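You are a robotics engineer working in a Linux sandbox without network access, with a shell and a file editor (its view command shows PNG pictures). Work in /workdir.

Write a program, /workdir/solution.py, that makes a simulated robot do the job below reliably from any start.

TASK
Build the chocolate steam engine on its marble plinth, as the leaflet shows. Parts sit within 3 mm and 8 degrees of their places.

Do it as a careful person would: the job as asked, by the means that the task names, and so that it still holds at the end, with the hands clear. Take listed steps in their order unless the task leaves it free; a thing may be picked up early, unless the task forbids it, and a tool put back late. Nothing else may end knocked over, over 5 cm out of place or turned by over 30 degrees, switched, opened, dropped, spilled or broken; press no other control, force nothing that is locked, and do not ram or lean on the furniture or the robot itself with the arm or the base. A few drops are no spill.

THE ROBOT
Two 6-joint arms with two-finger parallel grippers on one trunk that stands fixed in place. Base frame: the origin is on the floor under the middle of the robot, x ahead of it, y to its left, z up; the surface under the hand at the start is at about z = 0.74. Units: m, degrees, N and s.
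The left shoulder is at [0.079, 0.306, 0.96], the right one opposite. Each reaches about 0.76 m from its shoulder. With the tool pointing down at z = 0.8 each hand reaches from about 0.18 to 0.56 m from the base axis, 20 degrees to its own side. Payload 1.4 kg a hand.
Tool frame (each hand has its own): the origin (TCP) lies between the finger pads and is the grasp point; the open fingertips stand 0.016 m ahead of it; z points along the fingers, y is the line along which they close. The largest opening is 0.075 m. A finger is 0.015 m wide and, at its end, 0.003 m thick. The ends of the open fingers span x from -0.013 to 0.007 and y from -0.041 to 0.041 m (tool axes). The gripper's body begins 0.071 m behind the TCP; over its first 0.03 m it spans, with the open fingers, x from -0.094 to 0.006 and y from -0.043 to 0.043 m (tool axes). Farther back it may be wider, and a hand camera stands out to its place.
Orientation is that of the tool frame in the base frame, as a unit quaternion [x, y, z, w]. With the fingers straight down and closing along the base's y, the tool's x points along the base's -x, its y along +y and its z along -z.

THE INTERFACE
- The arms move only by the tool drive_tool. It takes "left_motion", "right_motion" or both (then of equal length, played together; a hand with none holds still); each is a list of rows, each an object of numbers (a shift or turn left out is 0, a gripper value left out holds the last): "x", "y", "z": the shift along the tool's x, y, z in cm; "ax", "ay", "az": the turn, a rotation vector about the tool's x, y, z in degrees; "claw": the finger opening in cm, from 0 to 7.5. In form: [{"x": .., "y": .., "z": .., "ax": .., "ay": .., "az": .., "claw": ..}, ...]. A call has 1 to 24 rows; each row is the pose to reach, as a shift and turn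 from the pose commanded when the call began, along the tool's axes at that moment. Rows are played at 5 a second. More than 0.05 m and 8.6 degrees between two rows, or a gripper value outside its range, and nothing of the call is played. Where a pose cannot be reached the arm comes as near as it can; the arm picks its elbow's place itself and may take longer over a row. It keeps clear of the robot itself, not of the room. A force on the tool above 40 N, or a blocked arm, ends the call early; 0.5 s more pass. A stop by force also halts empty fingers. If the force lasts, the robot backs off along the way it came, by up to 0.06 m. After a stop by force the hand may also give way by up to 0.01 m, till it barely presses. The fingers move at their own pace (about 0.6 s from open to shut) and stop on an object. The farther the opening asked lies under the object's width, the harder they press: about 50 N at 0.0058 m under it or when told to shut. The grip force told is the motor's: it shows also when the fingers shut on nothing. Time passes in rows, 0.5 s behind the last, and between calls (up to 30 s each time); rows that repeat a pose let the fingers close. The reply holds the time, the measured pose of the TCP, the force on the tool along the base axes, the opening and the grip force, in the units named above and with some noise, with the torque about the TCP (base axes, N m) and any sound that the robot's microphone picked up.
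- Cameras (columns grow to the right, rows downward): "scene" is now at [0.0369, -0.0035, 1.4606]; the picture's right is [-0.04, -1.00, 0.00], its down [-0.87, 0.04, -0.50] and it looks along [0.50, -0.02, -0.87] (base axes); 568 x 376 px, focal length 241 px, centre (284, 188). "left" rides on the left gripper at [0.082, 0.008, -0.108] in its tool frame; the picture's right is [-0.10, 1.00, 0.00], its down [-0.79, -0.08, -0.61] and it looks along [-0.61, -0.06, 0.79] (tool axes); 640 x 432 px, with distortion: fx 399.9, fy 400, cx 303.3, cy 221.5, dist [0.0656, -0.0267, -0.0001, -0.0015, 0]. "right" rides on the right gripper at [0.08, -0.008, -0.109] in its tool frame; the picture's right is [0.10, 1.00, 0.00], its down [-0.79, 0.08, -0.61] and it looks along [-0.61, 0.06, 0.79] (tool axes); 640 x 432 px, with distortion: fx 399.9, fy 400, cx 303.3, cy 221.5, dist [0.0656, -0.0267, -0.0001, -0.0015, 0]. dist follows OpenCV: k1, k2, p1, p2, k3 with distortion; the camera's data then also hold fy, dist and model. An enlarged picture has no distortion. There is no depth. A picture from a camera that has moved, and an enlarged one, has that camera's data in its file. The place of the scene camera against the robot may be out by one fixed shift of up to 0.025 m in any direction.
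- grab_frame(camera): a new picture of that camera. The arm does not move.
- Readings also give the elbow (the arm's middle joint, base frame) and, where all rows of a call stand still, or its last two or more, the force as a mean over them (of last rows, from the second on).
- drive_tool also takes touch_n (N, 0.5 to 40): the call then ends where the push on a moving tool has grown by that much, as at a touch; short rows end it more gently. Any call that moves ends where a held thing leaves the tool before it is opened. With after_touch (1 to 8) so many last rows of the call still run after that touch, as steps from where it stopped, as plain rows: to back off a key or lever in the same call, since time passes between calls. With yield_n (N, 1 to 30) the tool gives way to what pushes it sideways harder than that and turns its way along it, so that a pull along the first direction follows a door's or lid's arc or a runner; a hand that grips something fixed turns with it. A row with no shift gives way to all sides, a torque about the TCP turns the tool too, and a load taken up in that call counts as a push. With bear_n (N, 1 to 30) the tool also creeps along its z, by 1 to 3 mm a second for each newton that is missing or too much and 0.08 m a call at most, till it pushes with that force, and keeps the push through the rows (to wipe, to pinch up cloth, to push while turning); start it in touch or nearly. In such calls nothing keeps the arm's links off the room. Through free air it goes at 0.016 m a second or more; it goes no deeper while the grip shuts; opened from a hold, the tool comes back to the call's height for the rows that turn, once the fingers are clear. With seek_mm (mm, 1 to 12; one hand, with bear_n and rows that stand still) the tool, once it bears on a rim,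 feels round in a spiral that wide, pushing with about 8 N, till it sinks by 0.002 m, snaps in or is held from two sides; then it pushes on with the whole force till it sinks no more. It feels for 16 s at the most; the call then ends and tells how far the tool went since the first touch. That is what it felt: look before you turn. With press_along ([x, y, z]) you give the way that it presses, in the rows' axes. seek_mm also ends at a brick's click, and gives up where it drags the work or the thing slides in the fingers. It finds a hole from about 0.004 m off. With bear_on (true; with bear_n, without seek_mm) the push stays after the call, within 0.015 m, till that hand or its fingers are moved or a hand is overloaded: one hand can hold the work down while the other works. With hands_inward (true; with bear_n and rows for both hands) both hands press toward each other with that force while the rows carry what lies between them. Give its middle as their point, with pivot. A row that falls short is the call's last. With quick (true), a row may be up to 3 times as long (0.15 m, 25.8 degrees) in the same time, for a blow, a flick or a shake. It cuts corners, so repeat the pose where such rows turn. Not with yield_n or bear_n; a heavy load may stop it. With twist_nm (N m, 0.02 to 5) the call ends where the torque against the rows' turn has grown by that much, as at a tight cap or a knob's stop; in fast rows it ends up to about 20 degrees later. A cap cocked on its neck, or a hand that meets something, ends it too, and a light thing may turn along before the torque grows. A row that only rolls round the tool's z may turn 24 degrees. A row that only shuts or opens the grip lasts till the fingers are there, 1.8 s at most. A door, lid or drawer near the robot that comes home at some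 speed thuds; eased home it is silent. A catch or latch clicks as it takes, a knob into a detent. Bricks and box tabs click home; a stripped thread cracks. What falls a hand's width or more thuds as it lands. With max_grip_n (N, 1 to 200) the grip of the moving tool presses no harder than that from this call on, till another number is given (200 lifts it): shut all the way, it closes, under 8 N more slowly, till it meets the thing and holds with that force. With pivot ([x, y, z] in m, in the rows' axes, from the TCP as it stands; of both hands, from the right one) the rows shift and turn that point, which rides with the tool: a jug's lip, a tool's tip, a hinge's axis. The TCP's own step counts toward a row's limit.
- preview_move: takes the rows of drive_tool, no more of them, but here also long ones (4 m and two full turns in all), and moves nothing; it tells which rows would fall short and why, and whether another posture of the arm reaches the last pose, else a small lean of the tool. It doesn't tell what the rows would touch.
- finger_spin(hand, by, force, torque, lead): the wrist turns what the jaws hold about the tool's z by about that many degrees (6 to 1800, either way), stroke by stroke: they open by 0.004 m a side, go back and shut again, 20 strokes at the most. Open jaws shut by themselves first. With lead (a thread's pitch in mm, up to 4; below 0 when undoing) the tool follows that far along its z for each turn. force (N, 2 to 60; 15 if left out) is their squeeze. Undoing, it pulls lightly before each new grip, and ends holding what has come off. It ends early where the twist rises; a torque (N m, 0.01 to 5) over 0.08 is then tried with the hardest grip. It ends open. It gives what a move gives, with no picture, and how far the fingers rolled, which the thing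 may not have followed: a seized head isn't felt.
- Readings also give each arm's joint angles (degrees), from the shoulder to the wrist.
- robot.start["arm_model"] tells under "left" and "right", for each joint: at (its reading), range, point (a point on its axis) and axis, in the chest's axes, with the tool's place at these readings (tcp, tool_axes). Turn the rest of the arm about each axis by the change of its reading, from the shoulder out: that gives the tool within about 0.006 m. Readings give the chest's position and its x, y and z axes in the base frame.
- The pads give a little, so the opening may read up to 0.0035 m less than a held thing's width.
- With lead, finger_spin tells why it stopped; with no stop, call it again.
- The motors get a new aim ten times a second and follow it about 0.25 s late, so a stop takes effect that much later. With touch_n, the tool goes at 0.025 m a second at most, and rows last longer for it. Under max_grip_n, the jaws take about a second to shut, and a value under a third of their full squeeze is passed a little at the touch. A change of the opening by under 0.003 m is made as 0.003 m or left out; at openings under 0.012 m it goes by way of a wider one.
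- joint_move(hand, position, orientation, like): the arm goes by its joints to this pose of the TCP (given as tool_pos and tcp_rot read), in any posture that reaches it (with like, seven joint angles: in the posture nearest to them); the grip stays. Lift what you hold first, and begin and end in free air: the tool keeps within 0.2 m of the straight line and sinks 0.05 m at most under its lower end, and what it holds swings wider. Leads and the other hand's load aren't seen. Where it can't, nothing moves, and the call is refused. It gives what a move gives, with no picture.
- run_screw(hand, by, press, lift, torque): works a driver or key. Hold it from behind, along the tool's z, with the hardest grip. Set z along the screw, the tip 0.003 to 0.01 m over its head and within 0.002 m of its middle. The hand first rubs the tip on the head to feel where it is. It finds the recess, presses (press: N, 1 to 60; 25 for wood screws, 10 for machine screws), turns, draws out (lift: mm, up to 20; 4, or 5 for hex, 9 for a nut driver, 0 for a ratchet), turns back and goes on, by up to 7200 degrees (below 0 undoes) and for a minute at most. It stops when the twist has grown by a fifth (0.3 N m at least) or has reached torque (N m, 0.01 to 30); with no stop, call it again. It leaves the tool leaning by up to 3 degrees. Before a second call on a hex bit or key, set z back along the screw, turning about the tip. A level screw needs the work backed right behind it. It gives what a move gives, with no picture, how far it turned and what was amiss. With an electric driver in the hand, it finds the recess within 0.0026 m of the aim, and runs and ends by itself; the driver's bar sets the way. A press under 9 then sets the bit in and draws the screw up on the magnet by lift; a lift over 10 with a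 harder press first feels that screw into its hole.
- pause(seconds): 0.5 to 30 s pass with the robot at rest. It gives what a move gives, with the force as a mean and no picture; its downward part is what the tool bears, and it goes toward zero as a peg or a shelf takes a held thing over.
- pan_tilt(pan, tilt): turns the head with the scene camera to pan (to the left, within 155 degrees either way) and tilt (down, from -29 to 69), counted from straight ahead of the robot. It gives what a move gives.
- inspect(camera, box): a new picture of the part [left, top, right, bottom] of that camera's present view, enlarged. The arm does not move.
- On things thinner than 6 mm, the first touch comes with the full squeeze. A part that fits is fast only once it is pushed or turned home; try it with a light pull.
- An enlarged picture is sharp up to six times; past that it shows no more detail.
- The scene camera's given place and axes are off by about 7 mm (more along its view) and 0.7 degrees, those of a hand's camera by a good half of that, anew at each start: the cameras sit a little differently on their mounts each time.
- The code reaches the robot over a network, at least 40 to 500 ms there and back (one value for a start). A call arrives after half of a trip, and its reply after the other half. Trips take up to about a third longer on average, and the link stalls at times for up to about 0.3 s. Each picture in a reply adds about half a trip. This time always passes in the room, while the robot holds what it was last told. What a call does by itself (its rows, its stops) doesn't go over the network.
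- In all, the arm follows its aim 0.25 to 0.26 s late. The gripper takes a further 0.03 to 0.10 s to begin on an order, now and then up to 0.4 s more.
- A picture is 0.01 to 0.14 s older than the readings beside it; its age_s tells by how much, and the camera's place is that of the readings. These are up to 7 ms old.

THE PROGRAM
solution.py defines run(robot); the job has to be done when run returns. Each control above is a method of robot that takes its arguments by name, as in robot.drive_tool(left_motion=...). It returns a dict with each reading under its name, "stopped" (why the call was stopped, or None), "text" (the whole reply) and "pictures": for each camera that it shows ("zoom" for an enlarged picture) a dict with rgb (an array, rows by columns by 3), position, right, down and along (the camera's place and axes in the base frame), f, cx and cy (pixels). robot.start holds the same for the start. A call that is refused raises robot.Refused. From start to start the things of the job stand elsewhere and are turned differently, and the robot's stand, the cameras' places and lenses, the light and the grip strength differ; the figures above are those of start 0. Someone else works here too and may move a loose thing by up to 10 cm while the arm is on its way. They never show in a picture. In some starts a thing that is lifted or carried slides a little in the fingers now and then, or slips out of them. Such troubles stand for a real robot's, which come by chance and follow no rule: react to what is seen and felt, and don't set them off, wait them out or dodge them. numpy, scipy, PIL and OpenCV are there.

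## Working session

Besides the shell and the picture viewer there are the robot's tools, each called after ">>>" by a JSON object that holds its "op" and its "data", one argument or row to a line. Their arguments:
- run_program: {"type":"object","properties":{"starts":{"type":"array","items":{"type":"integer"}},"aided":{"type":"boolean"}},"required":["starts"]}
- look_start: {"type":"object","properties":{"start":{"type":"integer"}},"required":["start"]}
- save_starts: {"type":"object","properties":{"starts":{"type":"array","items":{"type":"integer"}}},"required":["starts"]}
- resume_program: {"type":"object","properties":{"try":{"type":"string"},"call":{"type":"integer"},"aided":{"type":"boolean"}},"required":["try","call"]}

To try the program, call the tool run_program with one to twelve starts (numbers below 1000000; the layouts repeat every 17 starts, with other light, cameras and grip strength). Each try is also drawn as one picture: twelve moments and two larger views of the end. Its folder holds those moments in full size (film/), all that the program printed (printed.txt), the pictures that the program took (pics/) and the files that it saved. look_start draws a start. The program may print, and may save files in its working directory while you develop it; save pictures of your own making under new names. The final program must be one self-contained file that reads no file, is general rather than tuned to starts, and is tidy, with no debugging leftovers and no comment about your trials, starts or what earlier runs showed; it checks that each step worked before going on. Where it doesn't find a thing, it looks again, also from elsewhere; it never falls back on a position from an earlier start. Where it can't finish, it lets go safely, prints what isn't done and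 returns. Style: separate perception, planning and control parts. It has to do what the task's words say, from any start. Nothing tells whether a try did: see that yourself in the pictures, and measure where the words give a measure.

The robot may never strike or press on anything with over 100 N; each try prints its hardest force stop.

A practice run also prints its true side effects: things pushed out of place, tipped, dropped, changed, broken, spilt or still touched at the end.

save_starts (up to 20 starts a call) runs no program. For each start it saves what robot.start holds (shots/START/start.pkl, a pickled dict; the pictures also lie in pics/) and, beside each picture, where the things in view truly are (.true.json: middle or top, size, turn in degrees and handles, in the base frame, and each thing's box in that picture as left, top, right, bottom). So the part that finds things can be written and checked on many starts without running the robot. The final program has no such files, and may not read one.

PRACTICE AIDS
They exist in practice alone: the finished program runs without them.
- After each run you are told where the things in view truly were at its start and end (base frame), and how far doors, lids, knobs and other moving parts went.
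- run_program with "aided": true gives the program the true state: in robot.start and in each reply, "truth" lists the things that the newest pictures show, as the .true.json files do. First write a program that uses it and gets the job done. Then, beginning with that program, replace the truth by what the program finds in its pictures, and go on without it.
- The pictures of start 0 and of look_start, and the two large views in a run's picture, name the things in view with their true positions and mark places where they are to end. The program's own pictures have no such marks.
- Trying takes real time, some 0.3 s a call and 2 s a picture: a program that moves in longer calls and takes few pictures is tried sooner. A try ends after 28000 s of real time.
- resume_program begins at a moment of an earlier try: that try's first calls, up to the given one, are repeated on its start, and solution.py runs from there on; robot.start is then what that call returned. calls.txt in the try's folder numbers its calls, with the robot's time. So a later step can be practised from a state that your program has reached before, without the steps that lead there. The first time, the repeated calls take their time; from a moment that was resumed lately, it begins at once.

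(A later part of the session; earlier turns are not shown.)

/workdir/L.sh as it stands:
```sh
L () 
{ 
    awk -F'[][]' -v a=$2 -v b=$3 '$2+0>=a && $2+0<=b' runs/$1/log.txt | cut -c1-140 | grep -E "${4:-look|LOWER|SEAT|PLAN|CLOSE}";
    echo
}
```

View /workdir/tmp/b.png

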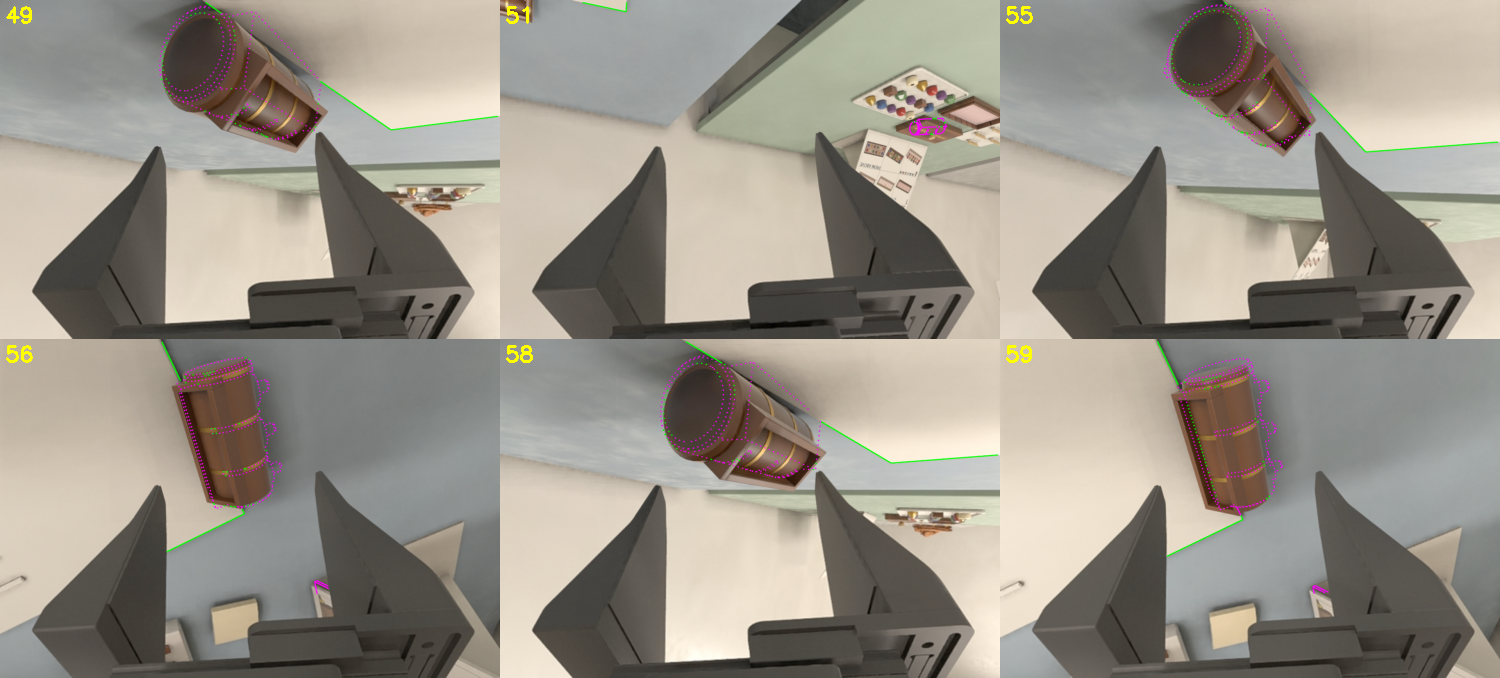

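```bash
cd /workdir && cp -r src old/src_c10 && cat src/60_grasping.py
```

```text
# ======================================================================================
# Planning: grasps, and chains of them from where a part lies to its seat
# ======================================================================================

HOVER, LIFT, MOST_DROP = 45 * MM, 35 * MM, 6 * MM
SPARE_TO_TAKE, SPARE_TO_LEAVE = 10 * MM, 5 * MM
WIDEST, PAD = 75 * MM, 8 * MM * Z
PAD_DEPTHS = (13, 0.6), (9, 0.2), (4, 0.0), (-2, 0.0)  # where the pads press, in mm ahead of the TCP, and the cost
REGRASP_COST, FAILURE_COST, BLIND_COST = 4.0, 3.0, 3.5
TO_CAMERA = nominal_mount("left")[:3, 3] * (1, 0, 1)
LINE_OF_SIGHT = np.column_stack([np.linspace(0.2, 0.85, 14)[:, None] * TO_CAMERA, np.zeros(14)])


def clearance(poses, balls, bodies, far, table=True):
    """For each pose, the least distance (at most far) of the balls that ride on it from the bodies and the table."""
    points = apply(poses, balls[:, :3])
    room = np.minimum(points[..., 2] - TABLE_Z - balls[:, 3] if table else np.full(points.shape[:-1], far), far)
    limit = np.broadcast_to(far + balls[:, 3], room.shape).ravel()
    flat = points.reshape(-1, 3)
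    low, high = flat.min(0) - limit.max(), flat.max(0) + limit.max()
    for body in bodies:
        corners = body.corners
        if (corners.max(0) > low).all() and (corners.min(0) < high).all():
            distance = body.shape.distance(apply(inv(body.pose), flat), limit)
            room = np.minimum(room, distance.reshape(room.shape) - balls[:, 3])
    return room.min(-1)


def part_balls(shape):
    points = shape.surface_points(max(5 * MM, shape.radius / 9))
    return np.column_stack([points, np.zeros(len(points))])


def way_out(tools):
    """The direction in which open fingers come to a part and leave it."""
    return unit(Z - tools[..., :3, 2])


def moved(T, by):
    return shift(by) @ T


def drawn_back(tools, distance):
    return moved(tools, distance * way_out(tools))


@dataclass(eq=False)
class Grasp:
    """The tool's pose in the part's frame; risk is the cost of its coming off if that pose is missed.

    askew is how the part turns, in the tool frame, as the fingers close.
    """
    tool: np.ndarray
    width: float
    cost: float = 0.0
    risk: float = 0.0
    askew: np.ndarray = field(default_factory=lambda: np.eye(4))
    spare: float = SPARE_TO_TAKE

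    @property
    def opening(self):
        return min(self.width + self.spare, WIDEST)


def overlap(shape, point, axis, width, tools):
    """By how much each of these tool poses may be missed before a pad is off the face that it is to press."""
    ways = turns_about(Y, 24)[:, :3, 2].T
    pad = np.array([(x, 0, z) for z, *ends in FINGER[:5, :3] for x in ends]) * MM
    margins = []
    for side in BOTH:
        contact = point + side * axis * width / 2
        pieces = [p for p in shape.pieces if np.maximum(p.low - contact, contact - p.high).max() < 8 * MM]
        heights = [side * (piece.corners - contact) @ axis for piece in pieces]
        face = np.vstack([piece.corners[height > -0.7 * MM] for piece, height in zip(pieces, heights)])
        margins.append((pad @ ways).max(0) - (apply(inv(tools), face) @ ways).min(1))
    return np.min(margins, (0, 2))


@functools.cache
def grasps_of(kind, step):
    """All ways, step apart, to pinch a part so that only the pads touch it."""
    grasps = []
    for point, axis, width, cost in kind.pinches:
        point, width, across = np.array(point) * MM, width * MM, unit(np.cross(axis, Z if abs(axis[2]) < 0.7 else Y))
        square = np.stack([across, axis, np.cross(across, axis)], 1)
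        around = rot(np.arange(0, 2 * np.pi - 1e-6, step)[:, None] * axis) @ square
        for depth, shallow in PAD_DEPTHS:
            tools = pose(around, point) @ shift(np.array([0.3 * (13 - depth) - 1, 0, -depth]) * MM)
            tools = tools[clearance(tools, hand_balls(width), [Body(np.eye(4), kind.shape)], 1 * MM, False) > -0.8 * MM]
            if len(tools):
                risks = 3 * np.maximum(1 - overlap(kind.shape, point, axis, width, tools) / (12 * MM), 0) ** 2
                grasps += [Grasp(tool, width, cost + shallow, risk) for tool, risk in zip(tools, risks)]
    return grasps


def heights_above_table(tools, openings):
    """A quick estimate of how high the fingertips, and the hand's body with its camera, are."""
    up, height = tools[..., 2, :3], tools[..., 2, 3] - TABLE_Z
    tips = np.array([(3.5, 0, 15.5), (-6, 0, 13), (-18, 0, 0), (6, 0, 12)]) * MM
    bulk = np.array([(x, s * y, z) for x, y, z in ((-95, 45, -62), (6, 45, -62), (98, 18, -110)) for s in BOTH]) * MM
    return height + (up @ tips.T).min(-1) - np.abs(up[..., 1]) * openings / 2, height + (up @ bulk.T).min(-1)


def stakes(T):
    """How much more a failed grasp counts where the part might be pushed out of reach."""
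    out = min(np.linalg.norm((T[:3, 3] - base)[:2]) for base in ARM_BASE.values())
    return np.interp(out, (0.56, 0.68), (1, 6))


def hazard(risks, bulk_heights, room):
    """What may spoil the taking of a part: little overlap, the camera close to the table, the arm at its limits."""
    return risks + 1.5 * np.maximum(1 - bulk_heights / (12 * MM), 0) ** 2 + np.maximum(1 - room / (10 * DEG), 0) ** 2


def reaching_grasps(T, kind, models, most=400):
    """For a part at the edge of reach: the best pinches in fine steps, which may also come at it askew."""
    grasps = grasps_of(kind, 3 * DEG)
    turns = np.array([(a, 0, b) for a in range(-30, 31, 10) for b in range(-30, 31, 10) if np.hypot(a, b) < 33]) * DEG
    askew, angles = shift(PAD) @ pose(rot(turns)) @ shift(-PAD), np.linalg.norm(turns, axis=1)
    square = T @ kind.symmetries[:, None] @ np.array([g.tool for g in grasps])
    outward = np.max([square[..., :3, 2] @ unit((T[:3, 3] - base) * (1, 1, 0)) for base in ARM_BASE.values()], 0)
    s, g = np.nonzero((square[..., 2, 2] < -0.1) & (outward > 0.3))
    tools = square[s, g, None] @ askew
    widths, costs, risks = np.array([(grasp.width, grasp.cost, grasp.risk) for grasp in grasps]).T[..., None]
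    spares, risks = SPARE_TO_TAKE + 0.7 * np.minimum(widths, 40 * MM) * angles, risks + (angles / (25 * DEG)) ** 2
    tips, bulk = heights_above_table(tools, (widths + spares)[g])
    k, a = np.nonzero((tips > 1 * MM) & (bulk > 1 * MM))
    room = np.max([m.joints(tools[k, a], 1)[1] for m in models], 0)
    best = np.full(spares.shape, np.inf)
    np.minimum.at(best, (g[k], a), np.where(room > 2 * DEG, hazard(risks[g[k], a], bulk[k, a], room), np.inf))
    chosen = np.argsort(stakes(T) * best + costs, axis=None)[:min(most, np.isfinite(best).sum())]
    return [Grasp(grasps[k].tool, grasps[k].width, grasps[k].cost, risks[k, a], askew[a], spares[k, a])
            for k, a in zip(*np.unravel_index(chosen, best.shape))]


def crowding(room, wanted, least):
    return np.where(room > least, ((wanted - room) / (2.5 * MM)) ** 2, np.inf)


class Station:
    """A pose at which the part is taken or left, with the cost of each arm, grasp and symmetry there.

    The costs begin as low estimates; check works out the real ones of those that matter.
    """

    def __init__(self, planner, T, fee=0.0, seat=None, source=False):
        self.planner, self.pose, self.fee, self.seat, self.source = planner, T, fee, seat, source
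        self.frames = planner.taking if source else planner.holding
        self.openings = planner.openings if source else planner.widths + SPARE_TO_LEAVE
        self.least_height = -0.5 * MM if source or seat else -MOST_DROP
        self.cost = np.full((len(SIDES), len(self.frames), len(planner.kind.symmetries)), np.inf, np.float32)
        self.checked = np.zeros(self.cost.shape, bool)
        g, s = np.nonzero(self.frames[:, :3, 2] @ (T @ planner.kind.symmetries)[:, 2, :3].T < -0.15)
        high = np.minimum(*heights_above_table(self.tools(g, s), self.openings[g])) > self.least_height - 1 * MM
        g, s = g[high], s[high]
        tools = self.tools(g, s)
        for arm, model in enumerate(planner.models):
            q, room = inverse(model.side, moved(tools, -model.state[model.SHIFT]))
            fine = (room > -8 * DEG) & (np.abs(q[:, 4]) < 75 * DEG)
            self.cost[arm, g[fine], s[fine]] = 0.9 * self.posture_costs(g, tools, q, room + 8 * DEG)[fine]
        self.best, self.batch = self.cost.min(-1), 12

    def tools(self, g, s):
        return self.pose @ self.planner.kind.symmetries[s] @ self.frames[g]

    def posture_costs(self, g, tools, q, room):
        """Upright hands with room at all joints work best; over a seat the camera should see well what matters."""
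        tilt = np.arccos(np.clip(-tools[:, 2, 2], -1, 1))
        cost = (tilt / (45 * DEG)) ** 2 + (q[:, 4] / (55 * DEG)) ** 4 + 2 * np.maximum(1 - room / (15 * DEG), 0) ** 2
        if self.source:
            bulk = heights_above_table(tools, self.openings[g])[1]
            return cost + stakes(self.pose) * hazard(self.planner.risks[g], bulk, room)
        if self.seat:
            low_camera = np.maximum(1 - tools[:, 2, :3] @ unit(TO_CAMERA) / 0.55, 0)
            uncentred = np.cross(tools[:, :3, 1], self.pose[:3, :3] @ self.seat.tight)
            return cost + 4.5 * low_camera ** 2 + 8 * np.sum(uncentred ** 2, 1)
        return cost

    def check(self, arm, priority):
        """Work out the real costs of the most promising unchecked choices of that arm."""
        order = np.where(self.checked[arm], np.inf, self.cost[arm] + priority[:, None])
        self.batch = min(2 * self.batch, 200)
        chosen = np.argsort(order, axis=None)[:self.batch]
        g, s = np.unravel_index(chosen[np.isfinite(order.ravel()[chosen])], order.shape)
        self.cost[arm, g, s] = np.maximum(self.real_costs(arm, g, self.tools(g, s)), self.cost[arm, g, s])
        self.checked[arm, g, s], self.best = True, self.cost.min(-1)

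    def real_costs(self, arm, g, tools):
        """What it costs that arm to come to these tool poses with these grasps, and to go away again."""
        planner, way = self.planner, way_out(tools)
        sweep = np.stack([moved(tools, by) for by in (0 * way, 0.2 * HOVER * way, 0.5 * HOVER * way, HOVER * way,
                                                      0.4 * LIFT * Z, LIFT * Z)])
        q, room = planner.models[arm].joints(sweep[[0, 3, 5]], 1)
        cost = self.posture_costs(g, tools, q[0], room.min(0)) + FAILURE_COST * planner.failures_near(arm, tools) ** 2
        sight = clearance(tools, LINE_OF_SIGHT, planner.obstacles, 6 * MM, False)
        cost += BLIND_COST * np.minimum(1 - sight / (6 * MM), 1)
        cost[(room.min(0) < 2 * DEG) | (np.abs(q[..., 4]).max(0) > 70 * DEG)] = np.inf
        sizes = np.round(np.column_stack([planner.widths[g], self.openings[g]]), 3)
        for width, opening in np.unique(sizes[np.isfinite(cost)], axis=0):
            these = np.flatnonzero((sizes == (width, opening)).all(1))
            shut, apart = hand_balls(width), hand_balls(opening)
            for poses, balls, bodies, wanted, least in (
                    (sweep[:1], apart, planner.boards, 3 * MM, self.least_height),
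                    (sweep[[0, 4, 5]], shut, planner.obstacles, 5 * MM, planner.least_room),
                    (sweep[:4], apart, [Body(self.pose, planner.kind.shape)], 1.5 * MM, -0.6 * MM),
                    (sweep[:4], apart, planner.obstacles, 3 * MM, -2.5 * MM if self.seat else 0)):
                these = these[np.isfinite(cost[these])]
                if len(these):
                    room = clearance(poses[:, these], balls, bodies, wanted, bodies is planner.boards).min(0)
                    cost[these] += crowding(room, wanted, least)
        return cost

    def choice(self, arm, g):
        """The best symmetry for that arm and grasp."""
        return int(self.cost[arm, g].argmin())


@dataclass(eq=False)
class Transfer:
    """One carry of a part: the arm, its grasp, the tool's pose to take it, and the part's pose where it is left."""
    side: str
    grasp: Grasp
    symmetry: np.ndarray
    goal: np.ndarray
    seat: Seat
    cost: float
    taking_cost: float

    def taking(self, thing):
        return thing.pose @ self.symmetry @ self.grasp.tool @ self.grasp.askew

    def grip(self, thing, tool):
        """The part's pose in the tool frame once the fingers, closing at that pose, have squared and centred it."""
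        planned = self.symmetry @ self.grasp.tool
        found = inv(tool) @ thing.pose @ planned
        squared = shift(PAD) @ pose(turn_between(found[:3, 1], Y)) @ shift(-PAD) @ found
        return moved(squared, -squared[1, 3] * Y) @ inv(planned)


class TransferPlanner:
    """Finds the cheapest chain of carries, by way of free places on the table, and gives the first of them."""

    def __init__(self, scene, models, thing, seats, failures=(), favoured=None, regrasps=0):
        self.scene, self.models, self.thing, self.kind, self.seats = scene, models, thing, thing.kind, seats
        self.boards = [t for t in scene.things if t.kind is BOARD]
        self.obstacles = [t for t in scene.without(thing) if t.kind is not BOARD] + scene.bounds
        self.failures, self.regrasp_cost, self.least_room = failures, REGRASP_COST * (1 + regrasps), -0.3 * MM
        self.arm_fee = np.array([[0.0 if favoured in (None, side) else 0.4] for side in SIDES])
        corners = thing.corners
        self.sunk = max((floor_height(corners, self.boards) - corners[:, 2]).max(), 0) * Z

    def failures_near(self, arm, tools):
        """How often this arm has failed at nearly each of these poses."""
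        gaps = [pose_gap(tools, T) for side, T in self.failures if side == SIDES[arm]]
        return sum((distance < 8 * MM) & (angle < 20 * DEG) for distance, angle in gaps)

    def _use(self, grasps):
        self.grasps = grasps
        self.holding = np.array([g.tool for g in grasps])
        self.taking = np.array([g.tool @ g.askew for g in grasps])
        self.widths, self.openings = np.transpose([(g.width, g.opening) for g in grasps])
        self.fees, self.risks = np.transpose([(g.cost, g.risk) for g in grasps])

    def _source(self):
        return Station(self, moved(self.thing.pose, self.sunk), source=True)

    def _seat_stations(self):
        return [Station(self, moved(self.scene.seat_pose(seat), height * MM * Z), (height / 5) ** 2, seat)
                for seat in self.seats for height in (0, *seat.slides)]

    def _table_stations(self, rests):
        """For each pose of rest and each region of the table, the place with the most room round the part."""
        balls = part_balls(self.kind.shape)
        boards, others = self.boards, self.obstacles
        x, y = np.meshgrid(np.linspace(0.29, 0.62, 12), np.linspace(-0.5, 0.5, 36))
        places = np.stack([x, y, 0 * x + TABLE_Z], -1).reshape(6, 6, 3, 4, 3).swapaxes(1, 2).reshape(18, 24, 3)
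        places[..., 2] = floor_height(places, boards)
        stations = []
        for rest in rests:
            poses = moved(rest, places)
            outline = apply(poses, self.kind.shape.centre + 1.3 * (balls[::3, :3] - self.kind.shape.centre))
            flat = (floor_height(outline, boards) == places[..., 2:]).all(-1) & (outline[..., 0].min(-1) > 0.23)
            room = np.zeros(flat.shape)
            room[flat] = clearance(poses[flat], balls[::3], others, 50 * MM, False)
            fees = 2 * (1 - room / (50 * MM)) ** 2 + 0.5 * (places[..., 2] > TABLE_Z) + 2 * (rest[2, 2] < 0.9)
            fees[room < 15 * MM] = np.inf
            stations += [Station(self, poses[region, k], fees[region, k] + self.regrasp_cost)
                         for region, k in enumerate(fees.argmin(1)) if np.isfinite(fees[region, k])]
        return stations

    def _cheapest(self, start, stations, direct):
        """The cheapest chain by the present costs, as (station, arm, grasp, cost of the rest of the chain by grasp)."""
        best = np.array([station.best for station in stations])
        fees = np.array([station.fee for station in stations])[:, None, None]
        final = np.array([direct or station.seat is not None for station in stations])
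        leaving = [np.where(final[:, None, None], best + fees, np.inf)]
        for _ in range(0 if final.all() else 3):
            onward = (best + self.fees + self.risks + leaving[-1].min(0)).min((1, 2), keepdims=True)
            leaving.append(best + fees + np.where(final[:, None, None], 0, onward))
        chain, here, taking = [], None, start + self.arm_fee
        for options in reversed(leaving):
            total = taking + self.fees + options
            k, arm, g = np.unravel_index(total.argmin(), total.shape)
            chain.append((here, stations[k], arm, g, total[k, arm, g], (self.fees + options[k])[arm],
                          (self.fees + taking)[arm]))
            here, taking = stations[k], best[k] + self.risks
            if final[k]:
                break
        return chain

    def _solve(self, source, start, stations, direct=False, most=np.inf):
        """The first carry of the cheapest chain, which ends at a seat or, if direct, at any of the stations."""
        for _ in range(300):
            chain = self._cheapest(source.best if source else start, stations, direct)
            if not chain[0][4] < most:
                return None
            unchecked = [(station, arm, priority) for origin, goal, arm, g, _, after, before in chain
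                         for station, priority in ((origin or source, after), (goal, before))
                         if station and not station.checked[arm, g, station.choice(arm, g)]]
            if not unchecked:
                _, goal, arm, g, cost = chain[0][:5]
                symmetries = self.kind.symmetries
                return Transfer(SIDES[arm], self.grasps[g], symmetries[source.choice(arm, g) if source else 0],
                                goal.pose @ symmetries[goal.choice(arm, g)], goal.seat, float(cost),
                                float(source.best[arm, g]) if source else 0.0)
            for station, arm, priority in unchecked:
                station.check(arm, priority)
        return None

    def allows(self, transfer):
        """Whether the part, as it lies now, can still be taken as that carry has it."""
        self._use([transfer.grasp])
        tool = moved(transfer.taking(self.thing), self.sunk)
        return self._source().real_costs(SIDES.index(transfer.side), [0], tool[None])[0] < transfer.cost + 1

    def plan(self, in_hand=None):
        """The first carry, or None. in_hand is the (side, grasp) that already holds the part.

        A part in the hand that has no way to a seat is to be left on the table.
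        """
        self.least_room = -1.5 * MM if in_hand else -0.3 * MM
        rests = list(self.kind.rests(self.kind.downs, 30 * DEG))
        stages = [(15, [], REGRASP_COST + 2), (15, rests[:1], 12), (5, rests[:1], 40), (15, rests, np.inf)]
        plans = []
        for step, rests, good_enough in stages:
            grasps = grasps_of(self.kind, step * DEG)
            if in_hand:
                grasps = [in_hand[1]] + grasps
            elif good_enough > 12 and stakes(self.thing.pose) > 1:
                grasps = grasps + reaching_grasps(moved(self.thing.pose, self.sunk), self.kind, self.models)
            self._use(grasps)
            source = None if in_hand else self._source()
            start = np.full((len(SIDES), len(grasps)), np.inf)
            if in_hand:
                start[SIDES.index(in_hand[0]), 0] = 0
            stations = self._seat_stations() + (self._table_stations(np.concatenate(rests)) if rests else [])
            plans += filter(None, [self._solve(source, start, stations)])
            if plans and min(p.cost for p in plans) < good_enough:
                break
        if in_hand and not plans:
            return self._solve(None, start, stations, direct=True)
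        return min(plans, key=lambda p: p.cost, default=None)

    def seating_cost(self, most):
        """The cost, but no more than most, of putting the part into its seat with the best of all grasps."""
        self._use(grasps_of(self.kind, 15 * DEG))
        transfer = self._solve(None, np.zeros((len(SIDES), len(self.grasps))), self._seat_stations(), most=most)
        return transfer.cost if transfer else most

    def plan_slide(self, poses, fees):
        """The best way to take hold of the thing and slide it to one of these poses, or None."""
        self._use(grasps_of(self.kind, 15 * DEG))
        return self._solve(self._source(), None, [Station(self, T, fee) for T, fee in zip(poses, fees)], direct=True)
```

```bash
cd /workdir && cat src/56_scene.py
```

```text
# ======================================================================================
# Perception: keeping track of the things and of the arms' true poses
# ======================================================================================

NEAR_REACHES = 4 * MM, 2 * MM, 1.2 * MM
PLACE_MM, PLACE_DEG = 2.6, 7
SEATED_SPREAD = spread_of((0.5 * MM, 0.5 * MM, 0.3 * MM), (0.3 * DEG, 0.3 * DEG, 0.7 * DEG))
SEATED_TURN = np.array([0.5, 0.5, 2.5]) * DEG


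def levelled(T, z):
    return pose(turn_between(T[:3, 2], Z) @ T[:3, :3], [T[0, 3], T[1, 3], z])


def without_each(items, others):
    """The items, less one for each of the others."""
    items = list(items)
    for other in others:
        if other in items:
            items.remove(other)
    return items


class Scene:
    """The things known to lie on the table or to sit on the engine, and the bounds of the room that the arms have."""

    def __init__(self):
        self.things, self.bounds = [], [TRUNK]

    @property
    def obstacles(self):
        return self.things + self.bounds

    def first(self, kind):
        return next((t for t in self.things if t.kind is kind), None)

    def loose(self, kind=None):
        return [t for t in self.things if t.kind in PARTS and t.seat is None and kind in (None, t.kind)]

    def occupant(self, seat):
        return next((t for t in self.things if t.seat is seat), None)

    def engine(self):
        return [self.first(PLINTH)] + [t for t in self.things if t.seat]

    def without(self, thing):
        return [t for t in self.things if t is not thing]

    def missing(self, kinds):
        return without_each(kinds, [thing.kind for thing in self.things])

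    def seat_pose(self, seat):
        return self.first(seat.carrier).pose @ shift(np.array(seat.place) * MM)

    def reseat(self):
        """Keep the seated parts level in their seats, and within the play that these leave them."""
        for thing in filter(None, map(self.occupant, SEATS)):
            place = thing.kind.nearest_twin(self.seat_pose(thing.seat), thing.pose)
            play = np.array([thing.seat.play, thing.seat.play, 0.3]) * MM
            turn = np.clip(rotvec(thing.pose[:3, :3] @ place[:3, :3].T), -SEATED_TURN, SEATED_TURN)
            offset = np.clip(thing.pose[:3, 3] - place[:3, 3], -play, play)
            thing.pose = pose(rot(turn) @ place[:3, :3], place[:3, 3] + offset)

    def is_covered(self, thing):
        """Whether a part of a later step sits on this seated one."""
        return any(t.seat and (t.seat.carrier is thing.kind or (thing.kind, t.kind) == (WHEELSET, FOOTPLATE))
                   for t in self.things)

    def open_seats(self):
        """The empty seats of the first step that isn't done."""
        return next(filter(None, ([seat for seat in step if not self.occupant(seat)] for step in STEPS)), [])

    def add(self, thing):
        """Take a thing in. The plinth is what all else is measured from, so it has next to no spread."""
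        across = (0.25 if thing.kind is PLINTH else 2) * MM
        thing.spread = resting_spread(thing, across, across / thing.shape.radius, tilt=2 * DEG)
        self.things.append(thing)

    def search(self, view, kinds, aloft=False, doubt=0.0):
        """Add those of the missing things that the view shows."""
        for kind in self.missing(kinds):
            thing = Finder(view, kind, self.things, not aloft, aloft).find(doubt=doubt)
            if thing:
                self.add(thing)

    def fence(self, view):
        """Put walls along both ends of the table, as anything may stand beyond them."""
        across = view.at_height(8 * np.argwhere(table_outline(view, 8))[:, ::-1] + 4, TABLE_Z)[:, 1] / MM
        beyond = [mirrored(s, np.max(s * across, initial=550) + 30, 3000) for s in BOTH]
        self.bounds = [TRUNK] + [Body(np.eye(4), Shape([block((0, 1000), y, (0, 1600), GREY)])) for y in beyond]

    def relocate_engine(self, view):
        """Follow the plinth, and what sits on it, if it has been moved; tells how far that was."""
        engine, plinth = self.engine(), self.first(PLINTH)
        kind = Kind("engine", merged_shape(engine), ONCE, [-Z], [], enough_support=0.45)
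        finder = Finder(view, kind, [t for t in self.things if t.kind is BOARD], True)
        found = finder.find(rival=Thing(plinth.pose, kind.shape, kind=kind))
        distance = np.linalg.norm(found.corners - apply(plinth.pose, kind.shape.corners), axis=1).max() if found else 0
        if distance < 2.5 * MM:
            return 0.0
        change = found.pose @ inv(plinth.pose)
        for thing in engine:
            thing.pose = change @ thing.pose
        return distance

    def forget_unseen(self, view):
        """Drop the things on the table that the view doesn't show where they are believed to be."""
        for thing in [t for t in self.things if t not in self.engine() and not is_aloft(t)]:
            twin = thing.at(thing.pose, resting_spread(thing, 2 * MM, 3 * DEG))
            if locate_body(view, twin, self.without(thing), [twin.pose], 4 * MM)[0] < thing.kind.enough_support:
                self.things.remove(thing)

    def level(self, view):
        """Correct the camera's height and tilt till the fixtures, as it sees them, lie flat on the table."""
        self.things = [t for t in self.things if t.kind is not LEAFLET]
        guesses = [(t, t.pose) for t in self.things]
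        for thing in self.things:
            thing.pose = levelled(thing.pose, TABLE_Z)
            thing.spread = resting_spread(thing, 50 * MM, 10 * DEG)
        Fit(view, self.things, self.things, [view.camera] + self.things, guesses)
        fixtures, self.things = self.things, []
        for thing in fixtures:
            self.add(thing)
        self.search(view, FIXTURES)


def locate_camera(view, things, doubtful=None):
    """Fit a hand camera, and within their spreads the things it shows, but for a doubtful one; gives the fit."""
    shown = [t for t in things if view.may_show(t)]
    marks = [t for t in shown if t.kind is not LEAFLET and t is not doubtful]
    if not marks:
        return None
    centre = min((t.centre for t in marks), key=lambda c: np.linalg.norm(view.project(c) - view.middle))
    distance = max(view.local(centre)[2], 0.1)
    sd = np.sqrt(np.diag(view.camera.spread))
    window = 6 * MM + 3 * np.hypot(sd[:2], distance * sd[4:2:-1]).max()
    reaches = np.geomspace(np.clip(0.3 * window, 4 * MM, 10 * MM), 1.2 * MM, 4 if window > 25 * MM else 3)
    rated = []
    for change in (inv(colour_shift(view, marks, distance, window)), np.eye(4)):
        fit = Fit(view, shown, marks, [view.camera] + marks, [(view.camera, change @ view.camera.pose)], reaches)
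        rated.append((fit.overall_support(marks)[0], fit))
        fit.undo(fit.slots)
        if rated[-1][0] > 0.82:
            break
    fit = max(rated, key=lambda entry: entry[0])[1]
    fit.redo()
    return fit


def locate_body(view, body, others, guesses, window=10 * MM):
    """Fit one body, from the best of these poses or, if there is a window, of places that far beside them.

    Gives the share of its edges that the picture confirms, and their number.
    """
    prior, shown = body.pose, [t for t in others if t is not body and view.may_show(t)] + [body]
    results = []
    for guess, slide in itertools.product(guesses, (False, True) if window else (False,)):
        if slide:
            guess = colour_shift(view, [Body(guess, body.shape)], view.local(body.centre)[2], window) @ guess
        fit = Fit(view, shown, [body], [body], [(body, guess)], NEAR_REACHES[0 if window else 1:])
        share, count = fit.support(body)
        results.append((share - 0.03 * len(results) ** 0.5 - fit.strain() / 200, share, count, body.pose))
        body.pose = prior
        if results[-1][0] > 0.8 or (count < FEW_EDGES and len(results) == 1):
            break
    _, share, count, body.pose = max(results, key=lambda result: result[0])
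    return share, count


def borne_out(view, thing, others):
    """How well another picture bears out a guess at a part's pose, as a factor of about 1 at best."""
    twin = thing.at(thing.pose, level_spread(thing.pose, 2 * MM, 1.5 * MM, 3 * DEG, 5 * DEG))
    fit = Fit(view, [t for t in others if view.may_show(t)] + [twin], [twin], [twin], reaches=NEAR_REACHES)
    return max(credit(fit, twin), 0.3) if fit.support(twin)[1] >= FEW_EDGES else 0.7


def seems_absent(view, thing, others, share):
    """Whether neither the colours nor the edges, of which that share was found, bear a thing out."""
    return share + presence(view, thing, others) < 0.7


def judge_seating(view, scene, thing, seat):
    """How surely a picture shows a part in its seat (up to 1) or not there (below 0), and its pose if it shows that."""
    place, others = thing.kind.nearest_twin(scene.seat_pose(seat), thing.pose), scene.without(thing)
    home = thing.at(place, level_spread(place, 1.2 * MM, 0.3 * MM, 0.7 * DEG, 1.5 * DEG))
    share, count = locate_body(view, home, others, [place], 0)
    if count < FEW_EDGES:
        return 0.0, None
    if share < 0.85:
        astray = thing.at(place, level_spread(place, 3 * MM, 4 * MM, 6 * DEG, 6 * DEG))
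        better = locate_body(view, astray, others, [moved(place, height * MM * Z) for height in (0, 4, 9)])[0]
        if better > max(share + 0.15, 0.6):
            home, share = astray, better
    if seems_absent(view, home, others, share):
        return -0.5, None
    if share < 0.55:
        return 0.0, None
    offset, angle = thing.kind.misfit(home.pose, place)
    aside = np.linalg.norm(offset[:2]) / max(PLACE_MM, seat.play + 1)
    if np.hypot(aside, max(offset[2], 0) / PLACE_MM) > MM or angle > PLACE_DEG * DEG:
        return -0.5, home.pose
    return min((share - 0.5) / 0.35, count / (2 * FEW_EDGES), 1), home.pose


@dataclass(eq=False)
class Held(Thing):
    """A part in the hand, given in the tool frame; anchor is the pose in which it was last found to have settled."""
    anchor: np.ndarray = None
    measured: bool = False


def locate_held(view, held, mount, others):
    """Fit the part in the hand, which mostly stays as it was taken but may slide down or swing between the pads."""
    tool, to_part = view.camera.pose @ inv(mount), shift(-PAD) @ held.anchor
    swing = 2 * DEG if held.shape.spin_axis is not None else 5 * DEG
    steady = spread_of(0.5 * MM, 1 * DEG)
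    loose = spread_of((0.9 * MM, 0.6 * MM, 0.9 * MM), (1.5 * DEG, swing, 1.5 * DEG))
    loose[:3, :3] += np.outer(*[2.5 * MM * tool[2, :3] * (1, 0, 1)] * 2)
    stays, slid = [held.at(tool @ held.anchor, spread_seen_from(to_part, spread)) for spread in (steady, loose)]
    view.riders, riders = view.riders[:-1], view.riders
    share, count = locate_body(view, stays, others, [stays.pose], 0)
    if count >= FEW_EDGES:
        if share > 0.55:
            held.pose = inv(tool) @ stays.pose
        if share < 0.85 or not held.measured or pose_gap(held.pose, held.anchor)[0] > 1.2 * MM:
            swings = shift(PAD) @ pose(rot(np.array([0, -12, 12, -25, 25])[:, None] * DEG * Y)) @ shift(-PAD)
            better, count = locate_body(view, slid, others, tool @ swings @ held.anchor)
            for slip in (10 * MM, 20 * MM, 30 * MM):
                if max(share, better) < 0.6:
                    far = held.at(tool @ moved(held.anchor, -slip * unit(tool[2, :3] * (1, 0, 1))), 4 * slid.spread)
                    result = locate_body(view, far, others, tool @ swings @ inv(tool) @ far.pose)
                    if result[0] > 0.7 and result[1] >= 2 * FEW_EDGES:
                        (better, count), slid = result, far
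            moves = not held.measured or pose_gap(tool @ held.anchor, slid.pose)[0] > 1.5 * MM
            if count >= FEW_EDGES and better > max(0.55, share + (-0.03 if moves else 0.1)):
                held.pose = held.anchor = inv(tool) @ slid.pose
                held.measured = True
    view.riders = riders


def measure_mount(view, gap):
    """The hand camera's pose in the tool frame, from where it sees the open fingers; None if it doesn't."""
    tips, roots = [Body(np.eye(4), shape) for shape in finger_shapes(gap)]
    camera = view.camera
    camera.spread = spread_of((3 * MM, 3 * MM, 5 * MM), 0.3 * DEG)
    guess = inv(colour_shift(view, [tips], 0.13, 12 * MM)) @ camera.pose
    fit = Fit(view, [tips, roots], [tips], [camera], [(camera, guess)], np.geomspace(6 * MM, 1.2 * MM, 4))
    return camera.pose if fit.support(tips)[0] > 0.7 else None


class ArmModel:
    """Learns from the hand camera how the tool's true pose differs from the one the joint readings give.

    Its state: joint offsets, the joints' sag under load, shift and tilt of the arm's base, and a
    remainder at the tool that fades as the arm moves on.
    """
    OFFSETS, SAG, SHIFT, TILT, REST = np.split(np.arange(21), [6, 10, 13, 15])
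    DOUBT = np.r_[[2 * DEG] * 6, np.array([3, 3, 8, 8]) * DEG, 15 * MM, 15 * MM, 3 * MM, [0.3 * DEG] * 2,
                  [1.5 * MM] * 3, [0.3 * DEG] * 3]

    def __init__(self, side):
        self.side, self.mount, self.mount_measured = side, nominal_mount(side), False
        self.state, self.covariance = np.zeros(21), np.diag(self.DOUBT ** 2)
        self.last_q = np.zeros(6)

    def _fading(self, q):
        return np.exp(-np.linalg.norm(q - self.last_q, axis=-1, keepdims=True) / 0.8)

    def _tool(self, q, state):
        points, T = arm_chain(self.side, q)
        across = np.stack([-np.sin(q[..., 0]), np.cos(q[..., 0]), 0 * q[..., 0]], -1)
        axes = np.stack([across] * 3 + [unit(np.cross(points[..., 3, :] - points[..., 2, :], across))], -2)
        levers = np.sum(np.cross(T[..., None, :3, 3] - points, -Z) * axes, -1)
        bent = q + state[self.OFFSETS]
        bent[..., 1:5] += levers * state[self.SAG]
        base = ARM_BASE[self.side]
        moved = pose(rot([*state[self.TILT], 0]), base + state[self.SHIFT]) @ shift(-base)
        return moved @ forward(self.side, bent) @ step_pose(state[self.REST] * self._fading(q))

    def tool(self, q):
        """The true tool poses at these joint readings."""
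        return self._tool(q, self.state)

    def joints(self, T, rounds=2):
        """The joint readings at which the tool truly has these poses, and the room left to their limits."""
        q, room = inverse(self.side, T)
        for _ in range(rounds):
            q, room = inverse(self.side, T @ inv(self.tool(q)) @ forward(self.side, q))
        return q, room

    def camera(self, q):
        """Take note that the arm has moved to q; gives its camera, with the spread of what is known of it."""
        keep = np.ones(21)
        keep[self.REST] = min(self._fading(q)[0], 0.98)
        self.state[self.REST] *= self._fading(q)
        self.covariance = self.covariance * np.outer(keep, keep) + np.diag((1 - keep ** 2) * self.DOUBT ** 2)
        self.last_q = q
        expected = self.tool(q) @ self.mount
        nudged = np.array([self._tool(q, self.state + nudge) @ self.mount for nudge in 1e-4 * np.eye(21)])
        self.slopes = pose_step(inv(expected) @ nudged).T / 1e-4
        return Body(expected, None, self.slopes @ self.covariance @ self.slopes.T)

    def shake(self, doubt):
        """Allow for the scene having shifted against the arm by about that much."""
        self.covariance[self.SHIFT[:2], self.SHIFT[:2]] += doubt ** 2

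    def nearest_joints(self, T, point):
        """Joint readings within the limits that put a point of the tool where T has it, turned as alike as can be."""
        def miss(q):
            tool = self.tool(q)
            return np.r_[(apply(tool, point) - apply(T, point)) / MM, pose_step(inv(T) @ tool)[3:] / (2 * DEG)]

        q = self.joints(T)[0]
        low, high = within_limits(np.array([[-np.pi], [np.pi]]), 1.5 * DEG)
        if (q > low).all() and (q < high).all():
            return q
        return least_squares(miss, within_limits(q, 2 * DEG), bounds=(low, high), x_scale=DEG, max_nfev=12).x

    def learn(self, camera, spread):
        """Take in where a picture showed that camera to be."""
        gain = self.covariance @ self.slopes.T @ np.linalg.inv(camera.spread)
        self.covariance -= gain @ (camera.spread - spread) @ gain.T
        for _ in range(3):
            self.state += gain @ pose_step(inv(self.tool(self.last_q) @ self.mount) @ camera.pose)
```

```bash
cd /workdir && cat src/30_solids.py | sed -n 1,164p && cat ed.py
```

```text
# ======================================================================================
# Solid models: unions of convex pieces
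# ======================================================================================

TABLE, WHITE, DARK, MILK, RED, CREAM, GOLD, YELLOW, GREY, UNKNOWN = range(10)


class Piece:
    """A convex solid through a stack of rings of equally many corners (given in mm)."""

    def __init__(self, rings, material):
        rings = np.asarray(rings, float) * MM
        levels, n = rings.shape[:2]
        self.rings, self.material = rings, material
        self.corners = rings.reshape(-1, 3)
        self.low, self.high = self.corners.min(0), self.corners.max(0)
        self.centre = (self.low + self.high) / 2
        self.radius = np.linalg.norm(self.corners - self.centre, axis=1).max()
        after = np.roll(rings, -1, 1)
        sides = np.cross(after[1:] - rings[:-1], rings[1:] - after[:-1]).reshape(-1, 3)
        caps = np.cross(rings[[0, -1]], after[[0, -1]]).sum(1)
        anchors = np.vstack([rings[:-1].reshape(-1, 3), rings[[0, -1], 0]])
        normals = unit(np.vstack([sides, caps]))
        self.normals = normals * np.sign(np.sum(normals * (anchors - self.corners.mean(0)), 1))[:, None]
        self.offsets = (self.corners @ self.normals.T).max(0)
        corner = np.arange(levels * n).reshape(levels, n)
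        face = np.vstack([np.full(n, len(sides)), corner[:-1], np.full(n, len(sides) + 1)])
        around = np.stack([corner, np.roll(corner, -1, 1), face[:-1], face[1:]], -1)
        along = np.stack([corner[:-1], corner[1:], corner[:-1], np.roll(corner[:-1], 1, 1)], -1)
        edges = np.vstack([around.reshape(-1, 4), along.reshape(-1, 4)])
        self.edge_ends, self.edge_normals = self.corners[edges[:, :2]], self.normals[edges[:, 2:]]


def rectangle(x, y, z, inset=0.0):
    (x0, x1), (y0, y1) = [(a + inset, b - inset) for a, b in (x, y)]
    return [(x0, y0, z), (x1, y0, z), (x1, y1, z), (x0, y1, z)]


def span(middle, size):
    return middle - size / 2, middle + size / 2


def block(x, y, z, material, bevel=0.0):
    """A box over three ranges, its top edges bevelled."""
    rings = [rectangle(x, y, z[0]), rectangle(x, y, z[1] - bevel)]
    return Piece(rings + [rectangle(x, y, z[1], bevel)] * (bevel > 0), material)


def along_axis(points, axis):
    """Points given as (u, v, height), with the height laid along axis 0, 1 or 2."""
    return np.roll(points, axis + 1, -1)


def prism(outline, ends, axis, material):
    return Piece(along_axis([[(u, v, h) for u, v in outline] for h in ends], axis), material)


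def turned(profile, material, at=(0, 0, 0), axis=2, n=24):
    """A solid of revolution through (height, radius) pairs."""
    angle = np.arange(n) * 2 * np.pi / n
    rings = [np.stack([r * np.cos(angle), r * np.sin(angle), np.full(n, h)], 1) for h, r in profile]
    return Piece(along_axis(rings, axis) + np.array(at), material)


class Shape:
    """A rigid union of convex pieces; a round one has a spin axis through its origin."""

    def __init__(self, pieces, spin_axis=None):
        self.pieces, self.spin_axis = pieces, spin_axis
        self.corners = np.vstack([p.corners for p in pieces])
        self.low, self.high = self.corners.min(0), self.corners.max(0)
        self.centre = (self.low + self.high) / 2
        self.radius = np.linalg.norm(self.corners - self.centre, axis=1).max()
        self.centres, self.radii = np.array([p.centre for p in pieces]), np.array([p.radius for p in pieces])
        self.edge_ends = np.vstack([p.edge_ends for p in pieces])
        self.edge_normals = np.vstack([p.edge_normals for p in pieces])
        self.edge_sharp = np.sum(self.edge_normals[:, 0] * self.edge_normals[:, 1], 1) < np.cos(40 * DEG)

    def cast(self, origin, rays, hits, owner):
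        """Enter into hits where these unit rays (in the shape's frame) meet the shape first."""
        towards = self.centres - origin
        reach = np.sqrt(np.maximum(np.sum(towards ** 2, 1) - self.radii ** 2, 0))
        near = towards @ rays.T >= np.where(reach > 0, reach, -np.inf)[:, None]
        for k in np.flatnonzero(near.any(1)):
            piece, index = self.pieces[k], np.flatnonzero(near[k])
            gap = piece.offsets - piece.normals @ origin
            front = gap < 0
            if not front.any():
                continue
            nearness = (piece.normals / np.where(np.abs(gap) < 1e-9, 1e-9, gap)[:, None]) @ rays[index].T
            entry = nearness[front].min(0)
            met = (entry > nearness[~front].max(0)) & (entry > hits.nearness[index])
            index = index[met]
            hits.nearness[index], hits.material[index], hits.owner[index] = entry[met], piece.material, owner
            hits.normal[index] = piece.normals[front][nearness[front][:, met].argmin(0)]

    def distance(self, points, far):
        """Signed distance of points from the shape, never overstated, and cut off at far (one value a point)."""
        result = np.array(far, float)
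        near = np.flatnonzero(np.maximum(self.low - points, points - self.high).max(1) < far)
        for piece in self.pieces if len(near) else ():
            to_box = np.maximum(piece.low - points[near], points[near] - piece.high)
            to_box = np.linalg.norm(np.maximum(to_box, 0), axis=1) + np.minimum(to_box.max(1), 0)
            close = to_box < result[near]
            index = near[close]
            to_faces = (points[index] @ piece.normals.T - piece.offsets).max(1, initial=-1.0)
            result[index] = np.minimum(result[index], np.maximum(to_faces, to_box[close]))
        return result

    @functools.cache
    def surface_points(self, spacing):
        """Points about that far apart along the shape's edges."""
        share = np.linspace(0, 1, int(2 * self.radius / spacing) + 2)[:, None, None]
        points = (self.edge_ends[:, 0] * share + self.edge_ends[:, 1] * (1 - share)).reshape(-1, 3)
        return points[np.unique(np.round(points / spacing), axis=0, return_index=True)[1]]


def spread_of(shift_sd, turn_sd):
    """Covariance of a pose step from its standard deviations (one or three for each)."""
    return np.diag(np.concatenate([np.broadcast_to(shift_sd, 3), np.broadcast_to(turn_sd, 3)]) ** 2)


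def spread_seen_from(T, spread):
    """The covariance of a frame's steps, as that of the steps of a pose T which rides in that frame."""
    back = inv(T)
    transfer = np.kron(np.eye(2), back[:3, :3])
    transfer[:3, 3:] = np.cross(back[:3, 3], back[:3, :3].T).T
    return transfer @ spread @ transfer.T


@dataclass(eq=False)
class Body:
    """A pose with, unless it is a camera's, a shape; spread is the pose's covariance in its own axes."""
    pose: np.ndarray
    shape: Shape = None
    spread: np.ndarray = None

    @property
    def centre(self):
        return apply(self.pose, self.shape.centre)

    @property
    def corners(self):
        return apply(self.pose, self.shape.corners)


def merged_shape(bodies):
    """The shape of these bodies together, in the frame of the first."""
    return Shape([Piece(apply(inv(bodies[0].pose) @ body.pose, piece.rings) / MM, piece.material)
                  for body in bodies for piece in body.shape.pieces])


class Hits:
    """What a bundle of rays meets: one over the distance, material, index of the body and surface normal."""

    def __init__(self, origin, rays, bodies):
        n = len(rays)
        self.nearness, self.normal = np.zeros(n), np.zeros((n, 3))
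        self.material, self.owner = np.full(n, UNKNOWN), np.full(n, -1)
        for index, body in enumerate(bodies):
            R = body.pose[:3, :3]
            body.shape.cast((origin - body.pose[:3, 3]) @ R, rays @ R, self, index)
class Ed:
    def __init__(s,p): s.p='/workdir/src/'+p; s.t=open(s.p).read()
    def __call__(s,a,b):
        assert s.t.count(a)==1,(s.t.count(a),a); s.t=s.t.replace(a,b); return s
    def between(s,a,b,new):
        """replace from the start of a up to the start of b"""
        assert s.t.count(a)==1,(s.t.count(a),a); i=s.t.index(a); j=s.t.index(b,i+1) if b else len(s.t); s.t=s.t[:i]+new+s.t[j:]; return s
    def __enter__(s): return s
    def __exit__(s,e,*a):
        if e is None: open(s.p,'w').write(s.t)
```

```bash
cd /workdir && . ./L.sh; L 029_start19 300 800 "PLAN|TROUBLE|ident|LOWERED|SEATED|STROKE|verdict|SURVEY|STOP|CLOSE" | head -70
```

```text
[ 302] identified bunker [-3. 1.9 2.5] 1.0 views 1
[ 302] PLAN bunker (753,-150,745) 7^ yaw62 -> r cost 15.6/6 w32 table (396,276,765) 57v yaw-120 from (730,-140,772) 54v yaw141 3s
[ 306] identified bunker [10.2 1.6 -3.3] 10.9 views 1
[ 325] CLOSE gap 33.9 F 12.5 moved [-1.2 1.5 -0.]
[ 329] PLAN bunker in hand -> r cost 11.2/0 w35 seat5 (448,167,840) 68v yaw153 0s
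[ 330] STOP stopped in row 5 (right hand): the held thing left the tool; the commanded pose is now the measured one []
[ 330] TROUBLE the bunker has slipped out of the fingers
[ 340] SURVEY61 missing []
[ 340] PLAN bunker (783,-52,740) 3^ yaw1 -> None 3s
[ 340] PLAN cab (465,-156,743) 7^ yaw115 -> l cost 1.8/1 w48 seat6 (478,136,833) 30v yaw92 from (462,-154,765) 34v yaw111 0s
[ 345] identified cab [-1.7 0.7 1.4] 0.5 views 1
[ 356] CLOSE gap 47.4 F 13.9 moved [0.2 1.2 -0.6]
[ 360] PLAN cab in hand -> l cost 0.8/0 w48 seat6 (478,136,834) 30v yaw92 0s
[ 390] LOWERED True [0.3 0.6 0.3] 1.3
[ 396] SEATED True cab [-0.5 0.4 0.1] 0.4
[ 396] PLAN bunker (782,-52,739) 1^ yaw4 -> None 3s
[ 417] identified bunker [-4.6 0.8 5.3] 89.9 views 4
[ 417] PLAN bunker (766,-52,756) 89^ yaw-14 -> None 3s
[ 417] STROKE bunker (766,-52,756) 89^ yaw-14 r 762 (767,-57,780) 70v yaw109 tip [1.7 0.6 18.3] q [16.2 95.7 24.1 -9.2 0.4 87.3] pull [-23.1
[ 447] identified bunker [0.4 11.3 -1.9] 7.7 views 3
[ 447] PLAN bunker (743,-79,755) 89^ yaw28 -> None 3s
[ 465] identified bunker [-1.6 -4.7 1.1] 3.3 views 4
[ 465] PLAN bunker (742,-83,756) 90v yaw-107 -> None 3s
[ 465] STROKE bunker (742,-83,756) 90v yaw-107 r 728 (747,-82,782) 60v yaw-73 tip [6.8 2.1 18.3] q [23.5 82.5 42.1 -4. -7.5 -88.8] pull [-42
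[ 492] identified bunker [28.2 4.3 -0.2] 71.7 views 2
[ 492] PLAN bunker (736,-89,744) 16^ yaw1 -> r cost 21.9/3 w53 table (405,-148,775) 18v yaw-60 from (724,-91,771) 56v yaw-178 5s
[ 496] identified bunker [1.3 -0.3 0.5] 3.4 views 1
[ 511] CLOSE gap 53.8 F 12.0 moved [-3.6 1.1 -0.3]
[ 515] PLAN bunker in hand -> r cost 16.9/0 w55 table (285,-145,775) 18v yaw-61 3s
[ 548] identified bunker [0.4 3.1 -0.9] 179.6 views 4
[ 548] PLAN bunker (284,-144,755) 90v yaw-144 -> r cost 19.3/1 w53 table (406,294,763) 55v yaw-120 from (296,-164,763) 35v yaw120 4s
[ 562] identified bunker [-0.4 -0.9 3.4] 3.1 views 3
[ 577] CLOSE gap 52.8 F 9.4 moved [0.4 1.2 -1.1]
[ 581] PLAN bunker in hand -> r cost 18.1/0 w54 table (290,178,763) 54v yaw-90 2s
[ 601] identified bunker [74.5 853.3 42.2] 69.8 views 1
[ 601] PLAN bunker (364,1039,782) 1^ yaw-160 -> None 4s
[ 606] TROUBLE the bunker is not where it was
[ 614] SURVEY111 missing []
[ 614] PLAN bunker (288,179,755) 89v yaw-7 -> l cost 3.1/1 w53 seat5 (476,176,832) 45v yaw-88 from (288,201,757) 46v yaw84 0s
[ 618] identified bunker [1.1 0.1 -3.7] 90.3 views 1
[ 618] PLAN bunker (290,191,739) 1^ yaw91 -> l cost 0.6/0 w53 seat5 (476,176,831) 15v yaw-88 from (290,189,760) 15v yaw91 0s
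[ 633] CLOSE gap 52.5 F 12.0 moved [0.8 -0.7 0.2]
[ 637] PLAN bunker in hand -> l cost 0.1/0 w54 seat5 (476,175,833) 15v yaw-88 0s
[ 680] LOWERED True [-0.7 -1.1 1.3] 0.4
[ 686] SEATED True bunker [0.2 -0.9 0.] 0.3
[ 686] PLAN lamp (516,-332,746) 4^ yaw0 -> r cost 1.8/1 w16 seat7 (485,-3,832) 16v yaw108 from (515,-329,769) 11v yaw-75 0s
[ 692] identified lamp [-0.8 2.4 0.3] 4.8 views 1
[ 704] CLOSE gap 15.4 F 6.4 moved [0.2 -2.2 -1.7]
[ 708] PLAN lamp in hand -> r cost 0.2/0 w16 seat7 (485,-3,832) 16v yaw108 0s
[ 752] LOWERED True [-0.4 -0.1 -2.8] 0.3
[ 758] SEATED True lamp [0.3 0.1 0.] 0.2
[ 758] PLAN funnel (533,-187,746) 3^ yaw0 -> r cost 1.1/0 w26 seat8 (481,26,888) 30v yaw-147 from (531,-187,775) 29v yaw164 0s
[ 763] identified funnel [-2.2 3.8 1.1] 3.3 views 1
[ 774] CLOSE gap 25.3 F 5.4 moved [-1.8 1. -1.1]
[ 778] PLAN funnel in hand -> r cost 0.7/0 w26 seat8 (482,27,890) 30v yaw-148 0s
[ 794] LOWERED True [-0. 0.3 0.1] 0.0
[ 800] SEATED True funnel [-0.5 0.3 -0.] 0.3
[ 800] PLAN steam dome (538,-425,741) 0^ yaw-0 -> r cost 6.3/0 w23 table (289,15,761) 0v yaw-30 from (538,-424,762) 0v yaw-90 1s
```

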